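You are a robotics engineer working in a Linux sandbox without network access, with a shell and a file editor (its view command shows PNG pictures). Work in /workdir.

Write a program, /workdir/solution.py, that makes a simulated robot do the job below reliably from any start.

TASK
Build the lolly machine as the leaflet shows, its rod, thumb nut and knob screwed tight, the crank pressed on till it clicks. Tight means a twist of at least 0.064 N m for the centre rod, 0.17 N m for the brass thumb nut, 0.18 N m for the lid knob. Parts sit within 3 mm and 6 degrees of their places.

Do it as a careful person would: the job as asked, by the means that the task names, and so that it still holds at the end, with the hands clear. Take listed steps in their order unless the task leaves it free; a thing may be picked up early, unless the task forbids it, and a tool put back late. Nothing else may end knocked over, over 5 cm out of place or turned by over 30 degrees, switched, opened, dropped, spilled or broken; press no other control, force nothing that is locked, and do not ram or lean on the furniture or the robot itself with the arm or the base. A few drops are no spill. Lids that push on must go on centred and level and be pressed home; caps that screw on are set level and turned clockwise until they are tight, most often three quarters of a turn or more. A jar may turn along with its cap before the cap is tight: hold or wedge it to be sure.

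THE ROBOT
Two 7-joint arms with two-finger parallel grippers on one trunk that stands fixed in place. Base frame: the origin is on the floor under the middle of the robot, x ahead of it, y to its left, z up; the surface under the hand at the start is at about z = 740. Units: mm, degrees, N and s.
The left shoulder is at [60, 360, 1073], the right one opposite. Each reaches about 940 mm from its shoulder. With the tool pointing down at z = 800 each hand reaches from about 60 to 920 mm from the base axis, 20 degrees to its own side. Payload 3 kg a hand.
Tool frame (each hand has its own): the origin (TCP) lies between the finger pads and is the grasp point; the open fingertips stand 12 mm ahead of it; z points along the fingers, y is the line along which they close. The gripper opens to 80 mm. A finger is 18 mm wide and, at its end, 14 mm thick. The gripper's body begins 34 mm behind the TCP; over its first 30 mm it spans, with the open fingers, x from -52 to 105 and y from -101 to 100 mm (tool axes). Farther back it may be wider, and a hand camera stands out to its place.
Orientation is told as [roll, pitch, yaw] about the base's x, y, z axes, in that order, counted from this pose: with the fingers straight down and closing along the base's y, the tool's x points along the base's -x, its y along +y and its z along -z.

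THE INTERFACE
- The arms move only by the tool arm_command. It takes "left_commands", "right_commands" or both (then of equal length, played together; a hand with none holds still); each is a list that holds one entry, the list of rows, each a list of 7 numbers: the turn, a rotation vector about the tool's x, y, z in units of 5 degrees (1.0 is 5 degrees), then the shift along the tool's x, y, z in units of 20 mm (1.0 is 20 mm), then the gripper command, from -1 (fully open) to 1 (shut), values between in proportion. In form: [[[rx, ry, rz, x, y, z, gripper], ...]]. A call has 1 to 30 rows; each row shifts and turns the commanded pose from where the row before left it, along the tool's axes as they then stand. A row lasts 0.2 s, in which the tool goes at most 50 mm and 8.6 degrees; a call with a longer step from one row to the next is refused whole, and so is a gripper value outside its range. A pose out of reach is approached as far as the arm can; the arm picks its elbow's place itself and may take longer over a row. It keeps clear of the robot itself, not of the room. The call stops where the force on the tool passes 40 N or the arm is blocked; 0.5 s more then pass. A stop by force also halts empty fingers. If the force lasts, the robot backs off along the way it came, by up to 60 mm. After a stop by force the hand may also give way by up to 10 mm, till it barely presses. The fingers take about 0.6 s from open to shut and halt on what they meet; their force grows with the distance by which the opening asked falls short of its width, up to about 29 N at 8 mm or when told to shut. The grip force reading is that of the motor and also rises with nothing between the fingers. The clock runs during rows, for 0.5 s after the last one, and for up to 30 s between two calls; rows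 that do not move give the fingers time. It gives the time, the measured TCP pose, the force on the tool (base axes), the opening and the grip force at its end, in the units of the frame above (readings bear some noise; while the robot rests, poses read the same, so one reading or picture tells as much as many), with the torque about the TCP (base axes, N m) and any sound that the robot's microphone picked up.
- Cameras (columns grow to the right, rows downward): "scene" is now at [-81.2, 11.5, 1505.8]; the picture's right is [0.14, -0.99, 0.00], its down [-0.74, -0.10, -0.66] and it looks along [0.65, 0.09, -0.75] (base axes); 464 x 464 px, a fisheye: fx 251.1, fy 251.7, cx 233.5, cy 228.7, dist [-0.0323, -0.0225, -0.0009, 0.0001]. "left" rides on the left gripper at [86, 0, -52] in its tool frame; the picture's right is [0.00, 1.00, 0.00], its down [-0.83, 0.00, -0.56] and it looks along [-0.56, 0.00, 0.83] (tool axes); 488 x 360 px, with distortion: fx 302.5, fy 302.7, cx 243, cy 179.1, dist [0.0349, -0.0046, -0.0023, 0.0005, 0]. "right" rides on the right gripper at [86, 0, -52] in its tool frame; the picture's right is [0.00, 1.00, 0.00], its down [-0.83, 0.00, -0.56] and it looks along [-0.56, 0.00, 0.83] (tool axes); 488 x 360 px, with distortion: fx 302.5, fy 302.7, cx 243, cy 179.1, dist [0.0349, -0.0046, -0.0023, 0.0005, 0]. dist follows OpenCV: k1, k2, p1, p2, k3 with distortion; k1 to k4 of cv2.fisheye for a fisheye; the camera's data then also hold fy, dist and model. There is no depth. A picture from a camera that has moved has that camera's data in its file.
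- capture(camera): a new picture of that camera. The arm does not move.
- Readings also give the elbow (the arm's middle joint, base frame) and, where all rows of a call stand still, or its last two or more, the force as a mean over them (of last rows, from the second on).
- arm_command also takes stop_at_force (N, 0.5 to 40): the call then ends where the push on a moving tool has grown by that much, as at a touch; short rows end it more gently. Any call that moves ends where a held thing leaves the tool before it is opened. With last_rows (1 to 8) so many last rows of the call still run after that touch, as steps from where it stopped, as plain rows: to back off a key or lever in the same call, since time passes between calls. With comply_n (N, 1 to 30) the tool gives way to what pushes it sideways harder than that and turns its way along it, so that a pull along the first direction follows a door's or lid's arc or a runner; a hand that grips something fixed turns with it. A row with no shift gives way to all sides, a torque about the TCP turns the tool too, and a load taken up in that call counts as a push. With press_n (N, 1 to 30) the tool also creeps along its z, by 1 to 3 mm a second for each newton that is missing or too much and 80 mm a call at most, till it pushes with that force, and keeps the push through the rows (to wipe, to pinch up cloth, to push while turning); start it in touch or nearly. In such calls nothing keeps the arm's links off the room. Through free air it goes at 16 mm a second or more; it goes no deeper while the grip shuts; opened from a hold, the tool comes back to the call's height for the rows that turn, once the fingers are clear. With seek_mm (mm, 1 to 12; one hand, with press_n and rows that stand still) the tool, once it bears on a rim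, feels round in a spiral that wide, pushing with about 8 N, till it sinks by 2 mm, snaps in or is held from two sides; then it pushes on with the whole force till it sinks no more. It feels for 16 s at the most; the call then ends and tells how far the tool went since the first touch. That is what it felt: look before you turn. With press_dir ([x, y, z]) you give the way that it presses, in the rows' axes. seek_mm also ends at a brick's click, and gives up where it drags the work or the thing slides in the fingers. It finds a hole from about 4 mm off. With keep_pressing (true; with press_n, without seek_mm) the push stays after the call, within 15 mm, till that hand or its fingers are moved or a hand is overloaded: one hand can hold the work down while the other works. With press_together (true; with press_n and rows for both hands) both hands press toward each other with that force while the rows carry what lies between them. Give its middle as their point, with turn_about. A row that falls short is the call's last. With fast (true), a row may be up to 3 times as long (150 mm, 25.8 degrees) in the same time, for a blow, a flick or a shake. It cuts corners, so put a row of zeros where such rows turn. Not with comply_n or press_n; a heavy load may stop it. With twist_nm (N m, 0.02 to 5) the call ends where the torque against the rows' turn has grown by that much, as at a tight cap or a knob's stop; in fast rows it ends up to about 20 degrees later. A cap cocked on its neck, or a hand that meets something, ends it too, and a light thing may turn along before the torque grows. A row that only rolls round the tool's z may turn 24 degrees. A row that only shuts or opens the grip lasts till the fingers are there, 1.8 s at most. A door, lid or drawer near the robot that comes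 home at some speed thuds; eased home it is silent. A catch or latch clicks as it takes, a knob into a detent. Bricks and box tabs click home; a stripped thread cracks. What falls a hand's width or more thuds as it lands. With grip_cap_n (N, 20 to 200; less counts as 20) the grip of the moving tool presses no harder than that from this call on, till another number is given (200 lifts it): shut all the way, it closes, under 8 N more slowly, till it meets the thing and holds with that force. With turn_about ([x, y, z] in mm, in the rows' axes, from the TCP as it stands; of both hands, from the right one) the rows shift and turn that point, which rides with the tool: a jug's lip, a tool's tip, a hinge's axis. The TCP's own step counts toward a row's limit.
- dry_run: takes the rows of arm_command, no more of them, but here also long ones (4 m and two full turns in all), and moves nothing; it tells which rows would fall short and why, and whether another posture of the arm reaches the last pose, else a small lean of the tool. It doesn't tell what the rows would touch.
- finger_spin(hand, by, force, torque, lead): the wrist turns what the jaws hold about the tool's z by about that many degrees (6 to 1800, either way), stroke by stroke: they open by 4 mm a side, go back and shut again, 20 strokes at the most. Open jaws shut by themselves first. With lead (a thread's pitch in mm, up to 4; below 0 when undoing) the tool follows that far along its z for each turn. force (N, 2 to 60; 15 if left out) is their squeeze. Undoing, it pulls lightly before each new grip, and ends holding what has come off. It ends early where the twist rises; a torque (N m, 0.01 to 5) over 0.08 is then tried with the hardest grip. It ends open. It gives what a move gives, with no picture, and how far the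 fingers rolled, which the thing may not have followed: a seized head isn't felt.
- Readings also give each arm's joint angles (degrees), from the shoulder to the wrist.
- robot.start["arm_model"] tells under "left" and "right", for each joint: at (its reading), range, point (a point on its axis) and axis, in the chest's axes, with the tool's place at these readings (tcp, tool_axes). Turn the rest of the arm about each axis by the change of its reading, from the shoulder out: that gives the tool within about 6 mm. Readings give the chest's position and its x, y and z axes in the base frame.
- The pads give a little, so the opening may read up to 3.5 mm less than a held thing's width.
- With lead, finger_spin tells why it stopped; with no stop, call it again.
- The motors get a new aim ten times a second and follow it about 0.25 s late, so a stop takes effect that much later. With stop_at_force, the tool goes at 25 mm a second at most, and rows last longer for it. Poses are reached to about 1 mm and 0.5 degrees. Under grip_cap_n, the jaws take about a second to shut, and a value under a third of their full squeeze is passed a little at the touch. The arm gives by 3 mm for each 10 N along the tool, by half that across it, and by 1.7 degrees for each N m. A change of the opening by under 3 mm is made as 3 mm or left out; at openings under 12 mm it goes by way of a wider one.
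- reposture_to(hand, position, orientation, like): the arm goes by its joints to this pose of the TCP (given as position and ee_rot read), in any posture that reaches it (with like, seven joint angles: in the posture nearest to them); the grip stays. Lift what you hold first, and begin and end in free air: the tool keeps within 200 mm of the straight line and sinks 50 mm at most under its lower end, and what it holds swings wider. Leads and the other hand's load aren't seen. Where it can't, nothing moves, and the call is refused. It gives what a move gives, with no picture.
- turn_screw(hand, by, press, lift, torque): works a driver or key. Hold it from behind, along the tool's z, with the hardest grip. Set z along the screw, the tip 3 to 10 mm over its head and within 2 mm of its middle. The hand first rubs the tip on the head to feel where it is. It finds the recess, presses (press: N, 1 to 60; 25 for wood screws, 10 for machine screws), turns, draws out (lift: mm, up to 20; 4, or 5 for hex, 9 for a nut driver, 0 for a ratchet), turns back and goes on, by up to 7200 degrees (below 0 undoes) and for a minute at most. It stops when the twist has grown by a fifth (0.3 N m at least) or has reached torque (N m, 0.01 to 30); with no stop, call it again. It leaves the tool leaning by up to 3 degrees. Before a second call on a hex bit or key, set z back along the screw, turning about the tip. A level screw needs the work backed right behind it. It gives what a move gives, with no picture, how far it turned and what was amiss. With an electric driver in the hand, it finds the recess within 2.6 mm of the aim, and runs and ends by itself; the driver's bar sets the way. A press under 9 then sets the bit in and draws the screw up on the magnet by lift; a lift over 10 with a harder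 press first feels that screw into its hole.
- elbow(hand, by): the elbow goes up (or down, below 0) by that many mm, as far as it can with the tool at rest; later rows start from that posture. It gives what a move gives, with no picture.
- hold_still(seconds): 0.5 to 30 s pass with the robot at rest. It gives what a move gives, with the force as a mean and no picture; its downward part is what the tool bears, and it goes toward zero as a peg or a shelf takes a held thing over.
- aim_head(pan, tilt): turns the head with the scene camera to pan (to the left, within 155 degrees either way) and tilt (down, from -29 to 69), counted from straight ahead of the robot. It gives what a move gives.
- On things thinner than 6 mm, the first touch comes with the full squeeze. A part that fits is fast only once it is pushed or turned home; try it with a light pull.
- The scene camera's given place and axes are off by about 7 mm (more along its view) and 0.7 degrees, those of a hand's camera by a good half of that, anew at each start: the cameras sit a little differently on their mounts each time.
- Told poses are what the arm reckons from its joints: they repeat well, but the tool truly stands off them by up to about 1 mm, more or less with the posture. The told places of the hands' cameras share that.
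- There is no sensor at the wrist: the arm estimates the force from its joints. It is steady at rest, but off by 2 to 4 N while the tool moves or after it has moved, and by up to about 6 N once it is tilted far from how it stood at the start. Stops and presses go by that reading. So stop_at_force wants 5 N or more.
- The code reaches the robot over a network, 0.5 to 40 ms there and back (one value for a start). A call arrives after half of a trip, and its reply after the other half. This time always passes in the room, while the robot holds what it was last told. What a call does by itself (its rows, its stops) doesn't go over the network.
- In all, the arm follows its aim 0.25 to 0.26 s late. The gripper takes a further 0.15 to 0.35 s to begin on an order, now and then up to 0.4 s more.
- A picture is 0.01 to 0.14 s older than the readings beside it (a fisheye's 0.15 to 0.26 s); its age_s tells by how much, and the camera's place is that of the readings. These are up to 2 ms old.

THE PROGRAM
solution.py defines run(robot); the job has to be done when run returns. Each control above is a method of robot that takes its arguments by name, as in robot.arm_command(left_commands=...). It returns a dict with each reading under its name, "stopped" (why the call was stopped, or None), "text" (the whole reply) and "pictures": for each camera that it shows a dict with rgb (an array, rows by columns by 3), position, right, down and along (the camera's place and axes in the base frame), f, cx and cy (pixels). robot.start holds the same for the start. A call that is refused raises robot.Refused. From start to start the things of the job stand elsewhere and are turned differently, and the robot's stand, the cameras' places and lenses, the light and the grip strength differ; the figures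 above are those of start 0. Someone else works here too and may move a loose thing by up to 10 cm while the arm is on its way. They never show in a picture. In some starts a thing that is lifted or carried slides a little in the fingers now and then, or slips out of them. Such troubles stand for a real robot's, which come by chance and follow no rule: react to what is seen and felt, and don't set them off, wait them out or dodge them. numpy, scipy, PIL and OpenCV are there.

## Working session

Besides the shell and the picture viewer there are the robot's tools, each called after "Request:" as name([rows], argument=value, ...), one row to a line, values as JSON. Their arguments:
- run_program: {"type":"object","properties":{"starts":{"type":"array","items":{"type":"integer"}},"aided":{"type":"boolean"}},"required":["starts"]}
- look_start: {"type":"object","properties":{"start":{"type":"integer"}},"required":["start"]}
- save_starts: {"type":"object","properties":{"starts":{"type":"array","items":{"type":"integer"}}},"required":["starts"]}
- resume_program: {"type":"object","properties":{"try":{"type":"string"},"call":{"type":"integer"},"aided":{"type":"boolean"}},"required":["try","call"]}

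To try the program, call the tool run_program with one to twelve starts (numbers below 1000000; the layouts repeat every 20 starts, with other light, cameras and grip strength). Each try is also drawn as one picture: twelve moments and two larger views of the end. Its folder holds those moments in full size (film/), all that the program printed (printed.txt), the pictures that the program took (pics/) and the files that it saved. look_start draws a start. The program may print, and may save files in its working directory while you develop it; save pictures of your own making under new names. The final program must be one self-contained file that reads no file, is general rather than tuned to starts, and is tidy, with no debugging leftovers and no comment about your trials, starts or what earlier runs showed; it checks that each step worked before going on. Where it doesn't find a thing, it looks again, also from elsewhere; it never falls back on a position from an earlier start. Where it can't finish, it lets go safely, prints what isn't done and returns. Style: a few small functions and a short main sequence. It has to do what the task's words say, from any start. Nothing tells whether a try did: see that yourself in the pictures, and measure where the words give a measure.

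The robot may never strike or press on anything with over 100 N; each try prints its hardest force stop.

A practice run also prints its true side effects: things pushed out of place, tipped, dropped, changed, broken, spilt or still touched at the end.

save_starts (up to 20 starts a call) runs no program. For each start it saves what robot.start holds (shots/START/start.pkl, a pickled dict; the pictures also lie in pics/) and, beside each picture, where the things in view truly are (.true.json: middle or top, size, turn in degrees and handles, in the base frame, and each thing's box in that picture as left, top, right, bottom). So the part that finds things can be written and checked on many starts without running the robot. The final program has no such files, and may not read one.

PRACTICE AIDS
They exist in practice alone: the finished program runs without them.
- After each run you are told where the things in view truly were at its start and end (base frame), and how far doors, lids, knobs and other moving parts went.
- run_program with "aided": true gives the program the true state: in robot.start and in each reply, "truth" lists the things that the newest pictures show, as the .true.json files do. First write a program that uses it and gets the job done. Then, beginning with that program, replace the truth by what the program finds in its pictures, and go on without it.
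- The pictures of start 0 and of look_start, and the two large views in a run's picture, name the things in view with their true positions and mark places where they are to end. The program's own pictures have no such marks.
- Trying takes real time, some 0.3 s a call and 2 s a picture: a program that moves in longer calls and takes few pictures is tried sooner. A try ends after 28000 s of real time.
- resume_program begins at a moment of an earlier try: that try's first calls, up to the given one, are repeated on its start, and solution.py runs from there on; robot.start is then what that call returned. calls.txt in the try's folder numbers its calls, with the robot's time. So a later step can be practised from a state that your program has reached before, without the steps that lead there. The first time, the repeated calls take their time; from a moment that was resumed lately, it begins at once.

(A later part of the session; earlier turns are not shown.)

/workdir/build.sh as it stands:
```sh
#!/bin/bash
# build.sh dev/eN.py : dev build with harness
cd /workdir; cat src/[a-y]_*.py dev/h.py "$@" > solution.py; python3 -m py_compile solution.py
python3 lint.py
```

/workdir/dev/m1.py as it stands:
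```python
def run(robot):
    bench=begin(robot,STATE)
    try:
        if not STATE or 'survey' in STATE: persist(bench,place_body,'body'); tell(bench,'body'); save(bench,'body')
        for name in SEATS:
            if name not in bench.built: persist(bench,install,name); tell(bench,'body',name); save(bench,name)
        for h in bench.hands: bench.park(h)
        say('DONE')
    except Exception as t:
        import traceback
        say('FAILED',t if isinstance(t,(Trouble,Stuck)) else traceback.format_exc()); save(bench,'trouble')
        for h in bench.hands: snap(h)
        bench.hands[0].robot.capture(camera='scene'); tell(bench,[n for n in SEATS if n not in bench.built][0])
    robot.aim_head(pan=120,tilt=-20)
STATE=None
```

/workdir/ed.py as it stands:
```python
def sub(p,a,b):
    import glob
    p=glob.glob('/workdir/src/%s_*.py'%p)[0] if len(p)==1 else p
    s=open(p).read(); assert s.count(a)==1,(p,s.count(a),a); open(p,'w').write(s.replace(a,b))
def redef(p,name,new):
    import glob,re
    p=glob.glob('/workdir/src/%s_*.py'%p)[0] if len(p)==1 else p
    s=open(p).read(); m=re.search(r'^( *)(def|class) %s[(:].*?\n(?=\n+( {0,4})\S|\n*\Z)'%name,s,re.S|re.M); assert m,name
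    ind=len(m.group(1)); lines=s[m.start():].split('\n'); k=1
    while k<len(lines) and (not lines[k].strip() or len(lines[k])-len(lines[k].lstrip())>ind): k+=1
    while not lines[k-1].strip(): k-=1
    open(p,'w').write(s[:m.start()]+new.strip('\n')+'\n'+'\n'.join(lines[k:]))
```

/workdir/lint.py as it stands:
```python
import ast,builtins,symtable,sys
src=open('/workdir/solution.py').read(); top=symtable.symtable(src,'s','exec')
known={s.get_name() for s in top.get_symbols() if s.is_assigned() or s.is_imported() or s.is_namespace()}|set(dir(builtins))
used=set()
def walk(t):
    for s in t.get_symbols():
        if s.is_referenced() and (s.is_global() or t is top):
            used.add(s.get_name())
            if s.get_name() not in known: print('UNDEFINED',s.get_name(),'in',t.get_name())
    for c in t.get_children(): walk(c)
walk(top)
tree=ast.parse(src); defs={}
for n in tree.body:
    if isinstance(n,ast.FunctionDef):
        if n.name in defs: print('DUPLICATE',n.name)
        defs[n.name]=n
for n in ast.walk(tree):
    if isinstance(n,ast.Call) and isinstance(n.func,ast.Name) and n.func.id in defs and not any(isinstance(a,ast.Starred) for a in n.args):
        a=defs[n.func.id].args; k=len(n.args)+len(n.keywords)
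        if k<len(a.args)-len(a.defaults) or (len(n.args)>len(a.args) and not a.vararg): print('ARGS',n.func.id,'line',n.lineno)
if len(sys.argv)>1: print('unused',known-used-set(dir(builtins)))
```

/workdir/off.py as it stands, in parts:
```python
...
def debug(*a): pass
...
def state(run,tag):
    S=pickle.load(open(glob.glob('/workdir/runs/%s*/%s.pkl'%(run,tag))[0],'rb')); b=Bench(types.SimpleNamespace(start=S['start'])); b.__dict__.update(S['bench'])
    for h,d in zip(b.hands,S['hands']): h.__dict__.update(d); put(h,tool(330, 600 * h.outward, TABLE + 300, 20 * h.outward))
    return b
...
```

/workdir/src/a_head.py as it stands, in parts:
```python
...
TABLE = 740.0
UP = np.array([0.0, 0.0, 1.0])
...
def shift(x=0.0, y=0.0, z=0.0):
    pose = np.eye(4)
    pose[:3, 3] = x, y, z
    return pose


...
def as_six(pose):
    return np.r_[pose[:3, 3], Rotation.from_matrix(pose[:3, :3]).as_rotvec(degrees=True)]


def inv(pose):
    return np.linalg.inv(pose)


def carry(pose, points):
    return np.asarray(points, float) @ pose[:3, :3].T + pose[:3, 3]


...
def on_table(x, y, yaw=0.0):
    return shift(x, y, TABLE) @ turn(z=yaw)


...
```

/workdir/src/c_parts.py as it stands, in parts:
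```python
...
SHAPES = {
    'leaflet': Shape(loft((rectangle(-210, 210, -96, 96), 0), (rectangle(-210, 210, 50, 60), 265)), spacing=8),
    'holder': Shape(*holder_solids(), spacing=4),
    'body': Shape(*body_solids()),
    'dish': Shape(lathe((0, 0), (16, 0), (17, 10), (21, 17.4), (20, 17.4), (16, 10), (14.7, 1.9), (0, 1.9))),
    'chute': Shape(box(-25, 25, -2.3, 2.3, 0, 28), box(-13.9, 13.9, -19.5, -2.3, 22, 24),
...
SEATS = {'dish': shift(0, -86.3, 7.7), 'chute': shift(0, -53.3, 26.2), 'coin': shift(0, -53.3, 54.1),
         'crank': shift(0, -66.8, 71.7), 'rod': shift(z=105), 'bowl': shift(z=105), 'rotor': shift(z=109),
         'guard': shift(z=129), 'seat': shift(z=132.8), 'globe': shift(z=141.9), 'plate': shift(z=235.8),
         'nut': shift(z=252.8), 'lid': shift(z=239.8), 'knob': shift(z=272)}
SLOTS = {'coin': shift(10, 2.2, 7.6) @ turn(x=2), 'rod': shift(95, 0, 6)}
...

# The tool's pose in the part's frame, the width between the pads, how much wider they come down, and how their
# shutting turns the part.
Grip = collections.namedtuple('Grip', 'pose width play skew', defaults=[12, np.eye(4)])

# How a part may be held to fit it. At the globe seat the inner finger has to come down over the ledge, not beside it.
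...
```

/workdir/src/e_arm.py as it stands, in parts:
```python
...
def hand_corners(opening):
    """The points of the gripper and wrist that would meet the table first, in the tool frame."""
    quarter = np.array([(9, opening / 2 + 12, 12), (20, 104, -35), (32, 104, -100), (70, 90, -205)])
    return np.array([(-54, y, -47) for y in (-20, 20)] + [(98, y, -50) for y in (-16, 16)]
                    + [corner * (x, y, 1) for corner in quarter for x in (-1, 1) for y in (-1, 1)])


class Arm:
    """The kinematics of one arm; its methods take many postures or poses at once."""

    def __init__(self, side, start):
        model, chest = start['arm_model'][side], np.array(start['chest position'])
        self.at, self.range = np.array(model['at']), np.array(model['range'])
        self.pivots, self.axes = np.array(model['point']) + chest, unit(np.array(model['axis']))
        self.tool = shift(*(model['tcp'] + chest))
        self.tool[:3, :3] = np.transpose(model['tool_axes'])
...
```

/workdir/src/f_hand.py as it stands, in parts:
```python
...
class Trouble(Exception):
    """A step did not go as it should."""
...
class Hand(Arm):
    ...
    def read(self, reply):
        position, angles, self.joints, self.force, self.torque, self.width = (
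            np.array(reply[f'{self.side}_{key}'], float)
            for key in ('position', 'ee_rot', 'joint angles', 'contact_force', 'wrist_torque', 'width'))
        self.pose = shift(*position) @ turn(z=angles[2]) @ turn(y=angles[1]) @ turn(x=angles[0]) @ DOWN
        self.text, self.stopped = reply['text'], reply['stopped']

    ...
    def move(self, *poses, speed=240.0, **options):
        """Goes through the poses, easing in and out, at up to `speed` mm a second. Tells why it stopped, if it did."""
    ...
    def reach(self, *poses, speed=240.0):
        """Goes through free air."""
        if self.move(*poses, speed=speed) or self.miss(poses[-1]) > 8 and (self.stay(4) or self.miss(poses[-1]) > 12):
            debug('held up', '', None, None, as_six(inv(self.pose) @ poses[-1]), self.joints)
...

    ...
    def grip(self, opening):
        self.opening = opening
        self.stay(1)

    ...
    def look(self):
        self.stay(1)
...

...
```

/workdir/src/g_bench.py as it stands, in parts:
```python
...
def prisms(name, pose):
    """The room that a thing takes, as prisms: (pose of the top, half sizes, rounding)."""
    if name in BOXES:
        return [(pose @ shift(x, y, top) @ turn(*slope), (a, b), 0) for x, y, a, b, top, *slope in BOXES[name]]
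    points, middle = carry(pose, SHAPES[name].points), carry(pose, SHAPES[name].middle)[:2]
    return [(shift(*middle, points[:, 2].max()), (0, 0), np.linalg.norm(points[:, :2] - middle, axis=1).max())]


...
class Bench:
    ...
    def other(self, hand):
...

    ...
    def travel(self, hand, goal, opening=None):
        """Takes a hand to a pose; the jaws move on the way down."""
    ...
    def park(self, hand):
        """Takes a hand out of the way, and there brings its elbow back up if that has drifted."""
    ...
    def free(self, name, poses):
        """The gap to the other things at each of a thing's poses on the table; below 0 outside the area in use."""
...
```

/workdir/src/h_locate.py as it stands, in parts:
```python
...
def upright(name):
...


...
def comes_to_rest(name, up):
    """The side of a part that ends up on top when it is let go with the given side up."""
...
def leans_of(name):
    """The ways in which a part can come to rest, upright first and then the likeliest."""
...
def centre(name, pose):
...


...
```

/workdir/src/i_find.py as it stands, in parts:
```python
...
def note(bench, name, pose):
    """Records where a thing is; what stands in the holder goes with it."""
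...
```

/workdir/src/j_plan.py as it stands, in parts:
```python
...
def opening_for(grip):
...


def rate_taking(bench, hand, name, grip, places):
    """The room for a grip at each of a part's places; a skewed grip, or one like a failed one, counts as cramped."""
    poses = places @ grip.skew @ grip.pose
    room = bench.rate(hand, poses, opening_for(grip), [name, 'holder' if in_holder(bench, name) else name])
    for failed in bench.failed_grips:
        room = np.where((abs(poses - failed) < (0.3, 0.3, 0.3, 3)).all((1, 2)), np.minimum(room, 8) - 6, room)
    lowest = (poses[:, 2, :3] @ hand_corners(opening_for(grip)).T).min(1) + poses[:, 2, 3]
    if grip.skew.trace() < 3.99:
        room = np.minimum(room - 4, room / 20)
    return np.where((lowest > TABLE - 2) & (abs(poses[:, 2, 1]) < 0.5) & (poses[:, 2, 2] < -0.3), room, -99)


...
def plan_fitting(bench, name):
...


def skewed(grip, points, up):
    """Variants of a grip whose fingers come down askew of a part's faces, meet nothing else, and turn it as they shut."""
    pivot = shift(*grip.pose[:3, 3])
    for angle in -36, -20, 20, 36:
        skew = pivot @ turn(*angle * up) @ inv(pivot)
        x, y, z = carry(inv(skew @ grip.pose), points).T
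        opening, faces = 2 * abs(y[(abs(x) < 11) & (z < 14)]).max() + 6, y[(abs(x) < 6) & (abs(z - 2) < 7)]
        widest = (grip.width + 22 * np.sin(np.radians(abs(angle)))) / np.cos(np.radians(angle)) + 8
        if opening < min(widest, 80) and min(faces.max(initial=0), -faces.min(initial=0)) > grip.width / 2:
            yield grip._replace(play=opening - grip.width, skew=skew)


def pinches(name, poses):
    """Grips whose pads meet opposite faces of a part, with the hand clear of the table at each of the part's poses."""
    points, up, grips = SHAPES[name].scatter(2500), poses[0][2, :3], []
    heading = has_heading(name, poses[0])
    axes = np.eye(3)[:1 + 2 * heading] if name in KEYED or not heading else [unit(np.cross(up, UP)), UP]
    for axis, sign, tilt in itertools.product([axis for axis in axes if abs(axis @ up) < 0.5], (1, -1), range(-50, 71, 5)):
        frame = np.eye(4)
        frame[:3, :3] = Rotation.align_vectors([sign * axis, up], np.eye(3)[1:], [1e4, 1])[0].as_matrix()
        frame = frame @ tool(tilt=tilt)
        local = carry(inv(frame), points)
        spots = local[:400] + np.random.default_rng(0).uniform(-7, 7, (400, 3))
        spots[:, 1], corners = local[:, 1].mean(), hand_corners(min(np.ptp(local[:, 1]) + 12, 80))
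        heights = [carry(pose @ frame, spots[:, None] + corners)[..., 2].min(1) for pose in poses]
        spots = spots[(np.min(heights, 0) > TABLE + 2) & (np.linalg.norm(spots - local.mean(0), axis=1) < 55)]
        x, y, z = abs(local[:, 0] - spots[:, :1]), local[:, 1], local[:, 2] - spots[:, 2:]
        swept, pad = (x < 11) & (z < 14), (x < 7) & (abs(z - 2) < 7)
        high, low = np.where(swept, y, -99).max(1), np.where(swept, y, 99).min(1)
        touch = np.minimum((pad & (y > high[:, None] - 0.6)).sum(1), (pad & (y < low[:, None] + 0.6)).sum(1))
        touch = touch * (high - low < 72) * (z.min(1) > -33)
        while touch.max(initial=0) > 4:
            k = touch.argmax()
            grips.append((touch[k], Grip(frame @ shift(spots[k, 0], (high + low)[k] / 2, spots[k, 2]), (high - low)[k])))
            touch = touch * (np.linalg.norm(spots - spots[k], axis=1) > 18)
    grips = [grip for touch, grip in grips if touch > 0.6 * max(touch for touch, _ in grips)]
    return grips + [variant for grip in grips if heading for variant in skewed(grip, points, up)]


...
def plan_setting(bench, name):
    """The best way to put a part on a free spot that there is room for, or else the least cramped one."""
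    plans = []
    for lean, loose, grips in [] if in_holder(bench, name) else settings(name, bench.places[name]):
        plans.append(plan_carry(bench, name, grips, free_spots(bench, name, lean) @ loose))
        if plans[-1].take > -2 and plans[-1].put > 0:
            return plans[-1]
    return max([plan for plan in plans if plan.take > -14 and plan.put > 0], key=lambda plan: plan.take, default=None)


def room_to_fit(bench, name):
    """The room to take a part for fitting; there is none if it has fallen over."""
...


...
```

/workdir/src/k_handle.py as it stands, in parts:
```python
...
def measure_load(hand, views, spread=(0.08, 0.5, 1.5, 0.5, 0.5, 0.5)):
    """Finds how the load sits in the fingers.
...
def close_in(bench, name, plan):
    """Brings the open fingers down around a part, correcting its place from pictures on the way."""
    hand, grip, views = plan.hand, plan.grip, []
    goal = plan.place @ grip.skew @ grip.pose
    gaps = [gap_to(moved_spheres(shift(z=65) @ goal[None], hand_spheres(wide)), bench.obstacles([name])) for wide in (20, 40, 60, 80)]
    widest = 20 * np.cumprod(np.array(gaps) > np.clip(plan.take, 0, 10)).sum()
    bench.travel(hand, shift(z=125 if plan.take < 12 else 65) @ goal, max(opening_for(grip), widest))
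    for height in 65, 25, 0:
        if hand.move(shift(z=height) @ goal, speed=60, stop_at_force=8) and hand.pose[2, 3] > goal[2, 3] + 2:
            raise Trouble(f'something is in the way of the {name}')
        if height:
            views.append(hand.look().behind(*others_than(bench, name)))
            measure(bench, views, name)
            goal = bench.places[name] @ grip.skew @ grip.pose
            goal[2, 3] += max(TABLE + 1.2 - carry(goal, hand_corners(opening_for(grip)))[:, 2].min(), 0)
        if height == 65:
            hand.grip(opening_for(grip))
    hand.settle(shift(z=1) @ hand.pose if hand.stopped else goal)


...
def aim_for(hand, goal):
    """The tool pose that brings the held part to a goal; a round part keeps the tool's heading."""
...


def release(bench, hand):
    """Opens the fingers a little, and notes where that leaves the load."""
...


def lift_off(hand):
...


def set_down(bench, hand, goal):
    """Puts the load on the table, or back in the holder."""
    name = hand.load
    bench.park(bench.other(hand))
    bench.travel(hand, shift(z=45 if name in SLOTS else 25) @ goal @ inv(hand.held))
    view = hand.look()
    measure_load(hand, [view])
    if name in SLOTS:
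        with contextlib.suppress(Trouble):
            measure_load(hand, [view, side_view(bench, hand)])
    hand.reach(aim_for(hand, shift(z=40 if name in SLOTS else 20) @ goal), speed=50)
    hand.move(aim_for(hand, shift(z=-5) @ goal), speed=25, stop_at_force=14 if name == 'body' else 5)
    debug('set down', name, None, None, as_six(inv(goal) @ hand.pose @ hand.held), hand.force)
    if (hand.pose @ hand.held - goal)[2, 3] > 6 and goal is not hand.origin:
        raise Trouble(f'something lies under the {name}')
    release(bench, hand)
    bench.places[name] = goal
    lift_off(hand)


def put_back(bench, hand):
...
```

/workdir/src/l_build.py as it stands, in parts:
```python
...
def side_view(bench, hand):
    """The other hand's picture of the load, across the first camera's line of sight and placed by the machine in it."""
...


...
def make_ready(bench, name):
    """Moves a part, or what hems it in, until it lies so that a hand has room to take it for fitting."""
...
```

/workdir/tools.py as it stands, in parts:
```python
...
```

```bash
cd /workdir && cat > tmp/e.py <<'E'
exec(open('ed.py').read())
sub('g',"""    return [(shift(*middle, points[:, 2].max()), (0, 0), np.linalg.norm(points[:, :2] - middle, axis=1).max())]
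""","""    radii, top = np.linalg.norm(points[:, :2] - middle, axis=1), points[:, 2].max()
    steps = itertools.pairwise((0, 14, 27, np.inf) if name == 'globe' else (0, np.inf))
    return [(shift(*middle, top - upper), (0, 0), radii[points[:, 2] > top - lower - 2].max()) for upper, lower in steps]
""")
sub('e',"""class Arm:""",'''def over_table(pose, opening):
    """A tool pose, raised if need be so that the hand is clear of the table."""
    return shift(z=max(TABLE + 1.2 - carry(pose, hand_corners(opening))[:, 2].min(), 0)) @ pose


class Arm:''')
sub('k',"""            goal = bench.places[name] @ grip.skew @ grip.pose
            goal[2, 3] += max(TABLE + 1.2 - carry(goal, hand_corners(opening_for(grip)))[:, 2].min(), 0)
""","""            goal = over_table(bench.places[name] @ grip.skew @ grip.pose, opening_for(grip))
""")
redef('k','set_down','''def set_down(bench, hand, goal):
    """Puts the load on the table, or back in the holder."""
    name, height = hand.load, 40 if hand.load in SLOTS else 20
    bench.park(bench.other(hand))
    bench.travel(hand, shift(z=height + 5) @ over_table(goal @ inv(hand.held), hand.width))
    view = hand.look()
    measure_load(hand, [view])
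    if name in SLOTS:
        with contextlib.suppress(Trouble):
            measure_load(hand, [view, side_view(bench, hand)])
    pose = over_table(aim_for(hand, goal), hand.width)
    hand.reach(shift(z=height) @ pose, speed=50)
    hand.move(over_table(shift(z=-5) @ pose, hand.width), speed=25, stop_at_force=14 if name == 'body' else 5)
    debug('set down', name, None, None, as_six(inv(goal) @ hand.pose @ hand.held), hand.force)
    if (hand.pose - pose)[2, 3] > 6 and goal is not hand.origin:
        raise Trouble(f'something lies under the {name}')
    release(bench, hand)
    bench.places[name] = goal
    lift_off(hand)
''')
E
python3 tmp/e.py; cat > tmp/x.py <<'E'
exec(open('off.py').read())
b=state('053_start252','trouble'); print(room_to_fit(b,'lid'),[(p[0][2,3],p[2]) for p in prisms('globe',np.eye(4))])
for n in SEATS:
    if n in SLOTS: continue
    P=shift(z=TABLE)@upright(n); g=pinches(n,[P]); print(n,sorted({round(np.degrees(np.arcsin((P@x.pose)[2,0]))) for x in g})[::2])
E
OMP_NUM_THREADS=1 python3 - < tmp/x.py
```

```text
-8.554448933656857 [(np.float64(100.0), np.float64(36.41812138029822)), (np.float64(86.0), np.float64(45.08499099263418)), (np.float64(73.0), np.float64(49.925506402916454))]
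dish [-35, -25, -15, -5, 5, 15, 25, 35, 45, 55]
chute [-25, -15, -5, 5, 15, 25, 35]
crank [-10, 0, 10]
bowl [-40, -30, -20, -10, 0, 10, 20, 30, 40, 50, 60]
rotor [-15, -5, 5, 15]
guard [-5, 5]
seat [-30, -20, -10, 0, 10, 20, 45]
globe [-10, 0]
plate [-10, 0, 10]
nut [-35, -25, -15, -5, 5, 15, 25, 35, 45]
lid [-10, 0, 10]
knob [-35, -25, -15, -5, 5, 15, 25, 35, 45, 55]
```

```bash
cd /workdir && cat > tmp/e.py <<'E'
exec(open('ed.py').read())
sub('c',"""# The tool's pose in the part's frame, the width between the pads, how much wider they come down, and how their
# shutting turns the part.
Grip = collections.namedtuple('Grip', 'pose width play skew', defaults=[12, np.eye(4)])
""","""# The tool's pose in the part's frame, the width between the pads, how much wider they come down, how their shutting
# turns the part, and whether the grip is only for want of room for a better one.
Grip = collections.namedtuple('Grip', 'pose width play skew makeshift', defaults=[12, np.eye(4), False])
""")
sub('j',"a skewed grip, or one","a makeshift, or a grip")
sub('j',"    if grip.skew.trace() < 3.99:","    if grip.makeshift:")
sub('j',"skew=skew)","skew=skew, makeshift=True)")
sub('j',"""    grips = [grip for touch, grip in grips if touch > 0.6 * max(touch for touch, _ in grips)]
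    return grips + [variant for grip in grips if heading for variant in skewed(grip, points, up)]
""","""    most = max([0, *(touch for touch, _ in grips)])
    grips = [grip._replace(makeshift=touch <= 0.6 * most) for touch, grip in grips if touch > 0.25 * most]
    return grips + [variant for grip in grips if heading and not grip.makeshift for variant in skewed(grip, points, up)]
""")
sub('j',"if plans[-1].take > -2 and plans[-1].put > 0:","if plans[-1].take > -2 and plans[-1].put > 0 and not plans[-1].grip.makeshift:")
E
python3 tmp/e.py; OMP_NUM_THREADS=1 python3 - < tmp/x.py; ls tmp/*.py | head -80 | tr '\n' ' '
```

```text
-8.554448933656857 [(np.float64(100.0), np.float64(36.41812138029822)), (np.float64(86.0), np.float64(45.08499099263418)), (np.float64(73.0), np.float64(49.925506402916454))]
dish [-35, -25, -15, -5, 5, 15, 25, 35, 45, 55]
chute [-35, -30, -25, -20, -15, -10, 0, 10, 15, 20, 25, 30, 35, 40, 45, 50, 60]
crank [-35, -25, -15, -5, 5, 15, 25, 35, 45]
bowl [-40, -30, -20, -10, 0, 10, 20, 30, 40, 50, 60]
rotor [-35, -25, -15, -5, 5, 15, 25]
guard [-35, -25, -15, -5, 5, 15, 25, 35, 45, 55]
seat [-35, -25, -15, -5, 5, 15, 25, 35, 45, 55]
globe [-10, 0]
plate [-20, -10, 0, 10, 45]
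nut [-35, -25, -15, -5, 5, 15, 25, 35, 45, 55]
lid [-35, -25, -15, -5, 5, 15, 25, 35, 45, 55]
knob [-35, -25, -15, -5, 5, 15, 25, 35, 45, 55]
tmp/c1.py tmp/c2.py tmp/c3.py tmp/d1.py tmp/e.py tmp/e1.py tmp/e2.py tmp/e3.py tmp/e4.py tmp/e5.py tmp/e6.py tmp/e7.py tmp/f1.py tmp/f2.py tmp/f3.py tmp/f5.py tmp/f6.py tmp/f7.py tmp/f8.py tmp/p1.py tmp/p2.py tmp/p3.py tmp/p4.py tmp/p5.py tmp/s1.py tmp/s2.py tmp/s3.py tmp/s4.py tmp/s5.py tmp/t1.py tmp/t2.py tmp/t3.py tmp/t4.py tmp/t5.py tmp/t6.py tmp/t7.py tmp/t8.py tmp/t9.py tmp/u1.py tmp/u2.py tmp/u3.py tmp/u4.py tmp/u5.py tmp/u6.py tmp/u7.py tmp/u8.py tmp/v1.py tmp/v2.py tmp/v3.py tmp/v4.py tmp/v5.py tmp/v6.py tmp/v7.py tmp/v8.py tmp/v9.py tmp/w1.py tmp/w2.py tmp/w3.py tmp/w4.py tmp/w5.py tmp/w6.py tmp/x.py tmp/z.py # notes
```

```bash
cd /workdir && cat src/h_locate* src/i_find*; cat tmp/u5.py | head -40
```

```text
def resting(name, lean):
    """The pose of a thing that lies on the floor of its frame, turned by `lean`, with its middle over the origin."""
    shape = SHAPES[name]
    return shift(*-carry(lean, shape.middle)[:2], -carry(lean, shape.hull)[:, 2].min()) @ lean


def upright(name):
    return resting(name, turn(x={'chute': 16, 'crank': 14, 'coin': 49}.get(name, 0)))


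def alike(pose, other, degrees=12):
    """Whether two poses have the same side up."""
    return pose[2, :3] @ other[2, :3] > np.cos(np.radians(degrees))


def comes_to_rest(name, up):
    """The side of a part that ends up on top when it is let go with the given side up."""
    around = SHAPES[name].hull - SHAPES[name].scatter(3000).mean(0)
    for steps in np.random.default_rng(0).normal(0, 0.015, (100, 80, 3)):
        ups = np.r_[[up], unit(up + steps)]
        up = ups[(ups @ around.T).min(1).argmax()]
    return up


@functools.cache
def leans_of(name):
    """The ways in which a part can come to rest, upright first and then the likeliest."""
    leans = []
    for up in unit(np.random.default_rng(0).normal(size=(60, 3))):
        x, y, z = comes_to_rest(name, up)
        z = abs(z) if name in REVERSIBLE else z
        roll, pitch = np.degrees((np.arcsin(x), np.arctan2(y, z)) if name in KEYED else (0, np.arccos(z)))
        leans.append(resting(name, turn(y=-roll) @ turn(x=pitch)))
    leans = sorted(leans, key=lambda lean: -sum(alike(lean, other) for other in leans))
    leans = [upright(name), *leans, *[resting(name, turn(x=90))] * (name not in KEYED)]
    return [lean for k, lean in enumerate(leans) if not any(alike(lean, other) for other in leans[:k])]


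def has_heading(name, pose):
    return name in KEYED or abs(pose[2, 2]) < 0.99


def centre(name, pose):
    return carry(pose, SHAPES[name].middle)


@functools.cache
def colour_probes(name, up):
    """Points on the top of a thing that lies with the given side up, and as many just around it."""
    shape, up = SHAPES[name], unit(np.array(up))
    count, margin = int(30 + shape.radius / 2), min(0.3 * shape.radius, 40)
    top = shape.scatter(8 * count, up)
    around = top + margin * unit(np.cross(np.random.default_rng(1).normal(size=top.shape), up))
    outward = ((around - top) * (top - shape.middle)).sum(1) > 0
    apart = np.linalg.norm(np.cross(around[:, None] - top, up), axis=2).min(1) * outward
    return np.r_[top[:count], around[np.argsort(-apart)[:count]]]


def others_than(bench, name):
    return bench.shapes([name, *{'holder': SLOTS, 'body': bench.built}.get(name, ())])


def colour_maps(bench, views, name):
    return [(view, view.colours_without(others_than(bench, name))) for view in views]


def colour_counts(maps, name, poses):
    """For poses with the same side up: how many probes show the thing's colour and how many don't, on it and around it."""
    probes = colour_probes(name, tuple(poses[0, 2, :3].round(1)))
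    points = probes @ poses[:, :3, :3].transpose(0, 2, 1) + poses[:, None, :3, 3]
    own, other = np.zeros((2, len(poses), 2))
    for view, colours in maps:
        column, row = np.moveaxis(np.clip(view.project(points) + 0.5, 0, view.size - 1).astype(int), -1, 0)
        seen = colours[row, column].reshape(len(poses), 2, -1)
        own += (seen == COLOURS[name]).sum(2)
        other += 0.7 * (seen == BARE).sum(2) + 0.3 * ((seen != UNSEEN) & (seen != COLOURS[name])).sum(2)
    return own, other


def colour_match(maps, name, poses):
    own, other = colour_counts(maps, name, poses)
    return own[:, 0] / (own + other + 5)[:, 0] - (own[:, 1] + 3) / (own + other + 3)[:, 1]


def likely_poses(maps, name, leans):
    """Rough poses on the table, all unlike each other, where a thing's colour and size fit best."""
    shape, kernel = SHAPES[name], np.ones((7, 7))
    step = min(shape.radius / 4, 20)
    cells = np.stack(np.meshgrid(np.arange(150, 1100, step), span(700, step), TABLE + centre(name, leans[0])[2]), -1)[:, :, 0]
    votes = np.zeros(cells.shape[:2])
    for view, colours in maps:
        seen = cv2.remap(colours, view.project(cells).astype(np.float32), None, cv2.INTER_NEAREST, borderValue=UNSEEN)
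        votes += cv2.dilate(1.0 * (seen == COLOURS[name]), kernel) - cv2.erode(1.0 * (seen == BARE), kernel)
    cells = cells[votes > (-1 if name == 'leaflet' else 0)]
    if not len(cells):
        return []
    spots = np.tile(shift(z=TABLE), (len(cells), 1, 1))
    spots[:, :2, 3] = cells[:, :2]
    yaws = span(40, 20) - 90 if name == 'leaflet' else range(0, 360, 20)
    groups = [spots @ turn(z=yaw) @ lean for lean in leans for yaw in (yaws if has_heading(name, lean) else [0])]
    match, found = np.concatenate([colour_match(maps, name, group) for group in groups]), []
    poses = np.concatenate(groups)[np.argsort(-match)[:(match > max(0.1, match.max() - 0.25)).sum()]]
    probes = np.c_[shape.middle + shape.radius * np.eye(3), np.ones(3)].T
    while len(poses) and len(found) < 4 * len(groups) ** 0.5:
        found.append(poses[0])
        poses = poses[np.linalg.norm((poses - poses[0]) @ probes, axis=1).max(1) > 0.3 * shape.radius]
    return found


def snap_to_edges(views, name, pose, scale):
    """The best (match, pose) among poses on the table around a rough one."""
    about, reach = shift(*centre(name, pose)), scale * min(SHAPES[name].radius / 4, 20)
    yaws = scale * span(10, 5) if has_heading(name, pose) else [0]
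    trials = about @ grid(*[span(reach, reach / 3)] * 2, [0], [0], [0], yaws) @ inv(about) @ pose
    blurs = [max(1.5, reach / 4 * view.focal[0] / np.linalg.norm((view.camera - about)[:3, 3])) for view in views]
    match = share([view.edge_match(SHAPES[name], pose, trials, blur) for view, blur in zip(views, blurs)])
    return match.max(), trials[match.argmax()]


def locate(bench, views, name, leans):
    """The best (score, pose) of a thing on the table; a score over 1 leaves no doubt that it is there."""
    maps = colour_maps(bench, views, name)
    rough = [snap_to_edges(views, name, pose, 1) for pose in likely_poses(maps, name, leans)]
    rough.sort(key=lambda entry: -entry[0] - colour_match(maps, name, entry[1][None])[0])
    found = [(0, None)]
    for _, pose in rough[:4 + len(leans)]:
        for scale in 1, 1 / 3:
            pose = snap_to_edges(views, name, pose, scale)[1]
        spread = (3, 3, 0.1, 0, 0, 4 * has_heading(name, pose))
        pose, edges = fit(views, SHAPES[name], pose, spread, (4, 3, 2, 2), shift(*centre(name, pose)))
        found.append((edges + colour_match(maps, name, pose[None])[0], pose))
    return max(found, key=lambda entry: entry[0])


def rough_poses(views, name, point, leans, scale):
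    """A thing near a point with each of the leans and at all headings, the best match first."""
    rough = [snap_to_edges(views, name, on_table(*point[:2], yaw) @ lean, scale)
             for lean in leans for yaw in (range(0, 360, 18) if has_heading(name, lean) else [0])]
    return [pose for _, pose in sorted(rough, key=lambda entry: -entry[0])]


def fit_resting(views, name, point, leans):
    """Fits (pose, share of edges) of a thing that rests on the table near a point."""
    for lean in leans:
        for pose in rough_poses(views, name, point, [lean], 1)[:3]:
            for scale in 1 / 2, 1 / 6:
                pose = snap_to_edges(views, name, pose, scale)[1]
            spread = (3, 3, 0.1, 0, 0, 4 * has_heading(name, lean))
            yield fit(views, SHAPES[name], pose, spread, (7, 5, 3, 2, 2), shift(*centre(name, pose)))


def fit_propped(views, name, point):
    """Fits (pose, share of edges) of a part that may lean on something; with so much freedom they count for less."""
    shape = SHAPES[name]
    leans = [shift(z=lift) @ resting(name, turn(y=roll) @ turn(x=pitch)) for lift in (2, 13)
             for roll in span(80 * (name in KEYED), 20)
             for pitch in np.arange(-180 * (name in KEYED), 181, 20 / np.cos(np.radians(roll)))]
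    for pose in rough_poses(views, name, point, leans, 1.5)[:20]:
        for scale in 1, 1 / 2, 1 / 2, 1 / 4:
            about, step = shift(*centre(name, pose)), scale * shape.radius / 16
            for nudges in grid(*[span(2 * step, step)] * 3), grid([0], [0], [0], *[scale * span(12, 6)] * 3):
                trials = about @ nudges @ inv(about) @ pose
                pose = trials[share([view.edge_match(shape, pose, trials, max(1.5, 2 * step)) for view in views]).argmax()]
        pose, edges = fit(views, shape, pose, (3, 3, 3, 4, 4, 4), (7, 5, 3, 2, 2), shift(*centre(name, pose)))
        if carry(pose, shape.hull)[:, 2].min() > TABLE - 2:
            yield pose, edges - 0.06


def survey(bench, hand):
    """Pictures of the hand's half of the table."""
    bench.park(bench.other(hand))
    views = []
    for x, y in (400, 400), (400, 130), (620, 130), (720, 265), (620, 400):
        bench.travel(hand, tool(x, y * hand.outward, TABLE + 340, tilt=15 * (x < 700)), 80)
        views.append(hand.look())
    return views


def shift_mount(hand, views, change):
    hand.mount = hand.mount @ change
    for view in views:
        view.camera = view.camera @ change


def centre_camera(hand, views):
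    """Finds roughly where a camera truly sits, from where it sees the finger pads."""
    trials, told = grid(span(10, 0.8), span(10, 0.8), span(18, 2)), inv(hand.mount)
    match = share([view.seen_from(np.eye(4)).edge_match(pad_edges(hand.width), told, trials @ told) for view in views])
    shift_mount(hand, views, inv(trials[match.argmax()]))


def calibrate(bench, views):
    """Fits both cameras' mounts and the places of the bold parts to all the survey pictures at once."""
    names = [name for name in bench.places if COLOURS[name] not in (GREY, WOOD) and name not in SLOTS or name == 'plate']
    parts = [(h, n, view) for h, hand in enumerate(bench.hands) for view in views[hand] for n, name in enumerate(names)
             if view.inside(view.project(bench.places[name][:3, 3]), 10)]
    pads = [(h, view.seen_from(hand.mount), pad_edges(hand.width)) for h, hand in enumerate(bench.hands) for view in views[hand]]

    def place(values, n):
        x, y, yaw = values[18 + 3 * n:21 + 3 * n]
        return bench.places[names[n]] @ shift(x, y) @ turn(z=yaw)

    def scene(values):
        undo, places = [inv(nudge(six)) for six in values[:12].reshape(2, 6)], [place(values, n) for n in range(len(names))]
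        return [(view, SHAPES[names[n]], undo[h] @ inv(view.camera) @ shift(*values[12 + 3 * h:15 + 3 * h]) @ places[n])
                for h, n, view in parts] + [(view, wire, undo[h] @ inv(view.camera)) for h, view, wire in pads]

    values, _ = adjust(scene, [2, 2, 2, 0.4, 0.4, 0.4] * 2 + [0.3] * 6 + [3, 3, 1] * len(names), (6, 4, 3, 2, 2))
    debug('calibrated', '', None, None, values[:18])
    bench.places.update({name: place(values, n) for n, name in enumerate(names)})
    for hand, six in zip(bench.hands, values[:12].reshape(2, 6)):
        shift_mount(hand, views[hand], nudge(six))


def note(bench, name, pose):
    """Records where a thing is; what stands in the holder goes with it."""
    if name == 'holder':
        for part, slot in SLOTS.items():
            if 'holder' not in bench.places or in_holder(bench, part):
                bench.places[part] = pose @ slot
    if name in REVERSIBLE and pose[2, 2] < 0:
        pose = pose @ shift(z=2 * SHAPES[name].middle[2]) @ turn(y=180)
    bench.places[name] = pose


def in_holder(bench, name):
    return name in SLOTS and name in bench.places and np.allclose(bench.places[name], bench.places['holder'] @ SLOTS[name], atol=5)


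def views_around(bench, name, point):
    """Close pictures of a point where a thing should be, from as many of three sides as can be reached."""
    views = []
    for side, tilt in (-105, -15), (0, 0), (105, -15):
        with contextlib.suppress(Trouble):
            views.append(bench.look_at(point, min(130 + 2 * SHAPES[name].radius, 340), span(30, 15) + side, tilt))
    if not views:
        raise Trouble(f'no camera gets near the {name}')
    return views


def best_fit(views, name, fits):
    """The best (share of edges, pose) of a thing; a picture that it lies outside of counts as not matching."""
    return max([(edges * np.mean([view.inside(view.project(centre(name, pose))) for view in views]), pose) for pose, edges in fits],
               key=lambda entry: entry[0])


def make_sure(bench, name, point, leans):
    """Looks for a thing from close by and notes how it lies; tells whether it is there."""
    views = views_around(bench, name, point)
    in_sight = [view.behind(*others_than(bench, name)) for view in views]
    fits = [*fit_resting(in_sight, name, point, leans)]
    score, pose = locate(bench, views, name, leans[:4])
    if score > 0.55 and np.linalg.norm(centre(name, pose) - point) < 60 + SHAPES[name].radius:
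        point = centre(name, pose)
        fits += fit_resting(in_sight, name, point, leans)
    if len(leans) > 1 and best_fit(views, name, fits)[0] < 0.62:
        fits += fit_propped(in_sight, name, point)
    edges, pose = best_fit(views, name, fits)
    colour = colour_match(colour_maps(bench, views, name), name, pose[None])[0]
    for view in views: debug('closer', name, view, [(name, pose)], edges, colour, pose[2, :3], centre(name, pose))
    found = edges + max(colour, 0.4) / 3 > (0.42 if name == 'globe' else 0.53) and (len(views) > 1 or colour > 0)
    if found:
        note(bench, name, pose)
    return found


def search(bench, name, near, leans):
    """Finds a thing, looking first near a point, then all over the table, and then also on the other things."""
    points, mistaken = np.array([(x, y) for x in (380, 560, 740) for y in (-420, -140, 140, 420)]), []
    unlike = [other for other in bench.places if COLOURS[other] != COLOURS[name] and other != 'leaflet']
    for gone, point in itertools.product(((), unlike), [near, *points[np.hypot(*(points - near[:2]).T).argsort()]]):
        with contextlib.suppress(Trouble):
            view = bench.look_at((*point[:2], TABLE), 380, tilt=20).behind(*mistaken[1:])
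            score, pose = locate(bench.supposing(gone), [view], name, leans[:4])
            debug('search', name, view, [(name, pose)] * (pose is not None), score)
            if score > 0.55:
                if make_sure(bench, name, centre(name, pose), leans):
                    return
                mistaken.append((SHAPES[name], pose))
    raise Trouble(f'the {name} is nowhere to be seen')


def search_holder(bench, name):
    """Finds the holder again and tells whether a part stands in it."""
    search(bench, 'holder', bench.places['holder'][:3, 3], [upright('holder')])
    slot = bench.places['holder'] @ SLOTS[name]
    views = [view.behind(*others_than(bench, name)) for view in views_around(bench, name, centre(name, slot))]
    pose, edges = refit(views, SHAPES[name], slot, (2, 2, 0.5, 2, 2, 2), slot, grid(span(4, 1), span(4, 1)))
    for view in views: debug('slot', name, view, [(name, pose)], as_six(inv(slot) @ pose), edges)
    if edges > 0.36:
        bench.places[name] = slot
    return edges > 0.36


def find_things(bench):
    views = {hand: survey(bench, hand) for hand in bench.hands[::-1]}
    for hand in views:
        centre_camera(hand, views[hand])
    doubts = {}
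    for names in (('leaflet', 'body', 'rotor', 'guard', 'seat', 'plate', 'knob'),
                  ('holder', 'bowl', 'lid', 'globe', 'dish', 'chute', 'crank', 'nut')):
        for name in names:
            score, pose = locate(bench, sum(views.values(), []), name, [upright(name)])
            debug('found', name, None, [(name, pose)], score)
            if score > 0.55:
                note(bench, name, pose)
            if score < (0.7 if name == 'leaflet' else 1):
                doubts[name] = centre(name, pose) if score else np.array([560, 0, TABLE])
        calibrate(bench, views)
    for name, near in doubts.items():
        search(bench, name, near, [upright(name)])
    corners = np.concatenate([carry(pose, shape.hull)[:, :2] for shape, pose in bench.shapes()])
    bench.area = ConvexHull(corners).equations


# ---------------------------------------------------------------- planning

from off import *
g=[];G={}
for k in range(20):
    b=fullbench(k); b.area=np.array([(0,0,-1.)])
    g.append(min(b.free(n,b.places[n][None])[0] for n in ['body',*SEATS] if n not in SLOTS))
    for n in ['body','holder','chute','crank']: G.setdefault(n,[]).append(round(yaw_of(b.places[n])))
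print(np.round(g)); print(G)
```

```bash
cd /workdir; cat > tmp/y1.py <<'E'
exec(open('off.py').read())
import os
runs=sorted(d.split('/')[-1] for d in glob.glob('runs/05[02]_*') if os.path.exists(d+'/knob.pkl')); order=['body',*SEATS]
def dropped(k):
    rng=np.random.default_rng(k); i=1+k%14; n=order[i]; run=runs[rng.integers(len(runs))]
    b=state(run,order[i-1]); a=centre(n,b.places[n])[:2]; c=centre(n,b.places['body']@SEATS[n])[:2]; L=leans_of(n); area=b.area; b.area=np.array([(0,0,-1.)])
    while True:
        lean=L[0] if rng.random()<0.55 and n not in SLOTS else L[rng.integers(1,min(len(L),4))]
        P=on_table(*(a+rng.random()*(c-a)+rng.normal(0,35,2)),rng.uniform(0,360))@lean
        if b.free(n,P[None])[0]>0.5: break
    b.area=area; b.places[n]=P; return b,n,run
if 'KS' in os.environ:
  for k in eval(os.environ['KS']):
    b,n,run=dropped(k); P=b.places[n]; out=[]; t=time.time()
    def take(b,n,p): out.append('move %s %d/%d'%(n,p.take,p.put)+' MK'*p.grip.makeshift); b.moving=n
    def view_machine(b,n): pass
    def set_down(b,h,g): b.places[b.moving]=g
    def make_sure(b,n,c,l):
        P=b.places[n]; up=comes_to_rest(n,P[2,:3]); R=np.eye(4); R[:3,:3]=Rotation.align_vectors([UP],[P[:3,:3]@up])[0].as_matrix()@P[:3,:3]
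        Q=shift(*centre(n,P)[:2])@shift(*-carry(R,SHAPES[n].middle)[:2])@R; note(b,n,shift(z=TABLE-carry(Q,SHAPES[n].hull)[:,2].min())@Q); return True
    try: make_ready(b,n); out.append('ok %d'%plan_fitting(b,n).take)
    except Trouble as e: out.append('FAIL '+str(e)[-12:])
    print(k,n,P[2,:3].round(1),'axis %d'%np.hypot(*(centre(n,P)-b.places['body'][:3,3])[:2]),'%.0fs'%(time.time()-t),'; '.join(out),flush=True)
E
timeout 570 ./p2 tmp/y1.py 0 168 > tmp/y1.txt; wc -l tmp/o1.txt tmp/o2.txt; sort -n tmp/o1.txt tmp/o2.txt | grep -E "FAIL|MK|Error" | cut -c1-170
```

```text
  6 tmp/o1.txt
  5 tmp/o2.txt
 11 total
TypeError: can't multiply sequence by non-int of type 'numpy.bool'
TypeError: can't multiply sequence by non-int of type 'numpy.bool'
```

```bash
cd /workdir && sed -i "s/' MK'\*p.grip.makeshift/' MK'*int(p.grip.makeshift)/" tmp/y1.py; timeout 570 ./p2 tmp/y1.py 0 168 > tmp/y1.txt; pkill -f "python3 -$"; wc -l tmp/o1.txt tmp/o2.txt; sort -n tmp/o1.txt tmp/o2.txt | grep -E "FAIL|MK|Error" | cut -c1-170
```

```text
  84 tmp/o1.txt
  84 tmp/o2.txt
 168 total
18 rod [ 0.  1. -0.] axis 111 12s move rod 0/54 MK; ok 30
32 rod [ 0.  1. -0.] axis 112 17s move rod 0/28 MK; move rod 5/19; ok 31
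57 chute [0.  0.3 1. ] axis 177 7s move chute 0/45 MK; ok 14
74 rod [ 0.  1. -0.] axis 110 17s move rod 0/38 MK; move rod 9/28; ok 53
86 coin [ 0. -1.  0.] axis 264 8s move coin 0/34 MK; move coin 17/40; ok 20
110 lid [0. 0. 1.] axis 140 7s move lid 2/53 MK; ok 31
128 coin [ 0. -1.  0.] axis 250 7s move coin 0/38 MK; move coin 16/50; ok 37
129 crank [0.  0.2 1. ] axis 95 4s move crank 0/42 MK; ok 13
135 globe [0. 1. 0.] axis 160 11s FAIL  can take it
140 dish [0. 1. 0.] axis 95 28s move dish 0/44 MK; ok 28
```

```bash
cd /workdir && ./build.sh dev/m1.py && python3 -c "import ast;ast.parse(open('solution.py').read())" && cp -r src old/src_054
```

```text
(no output)
```

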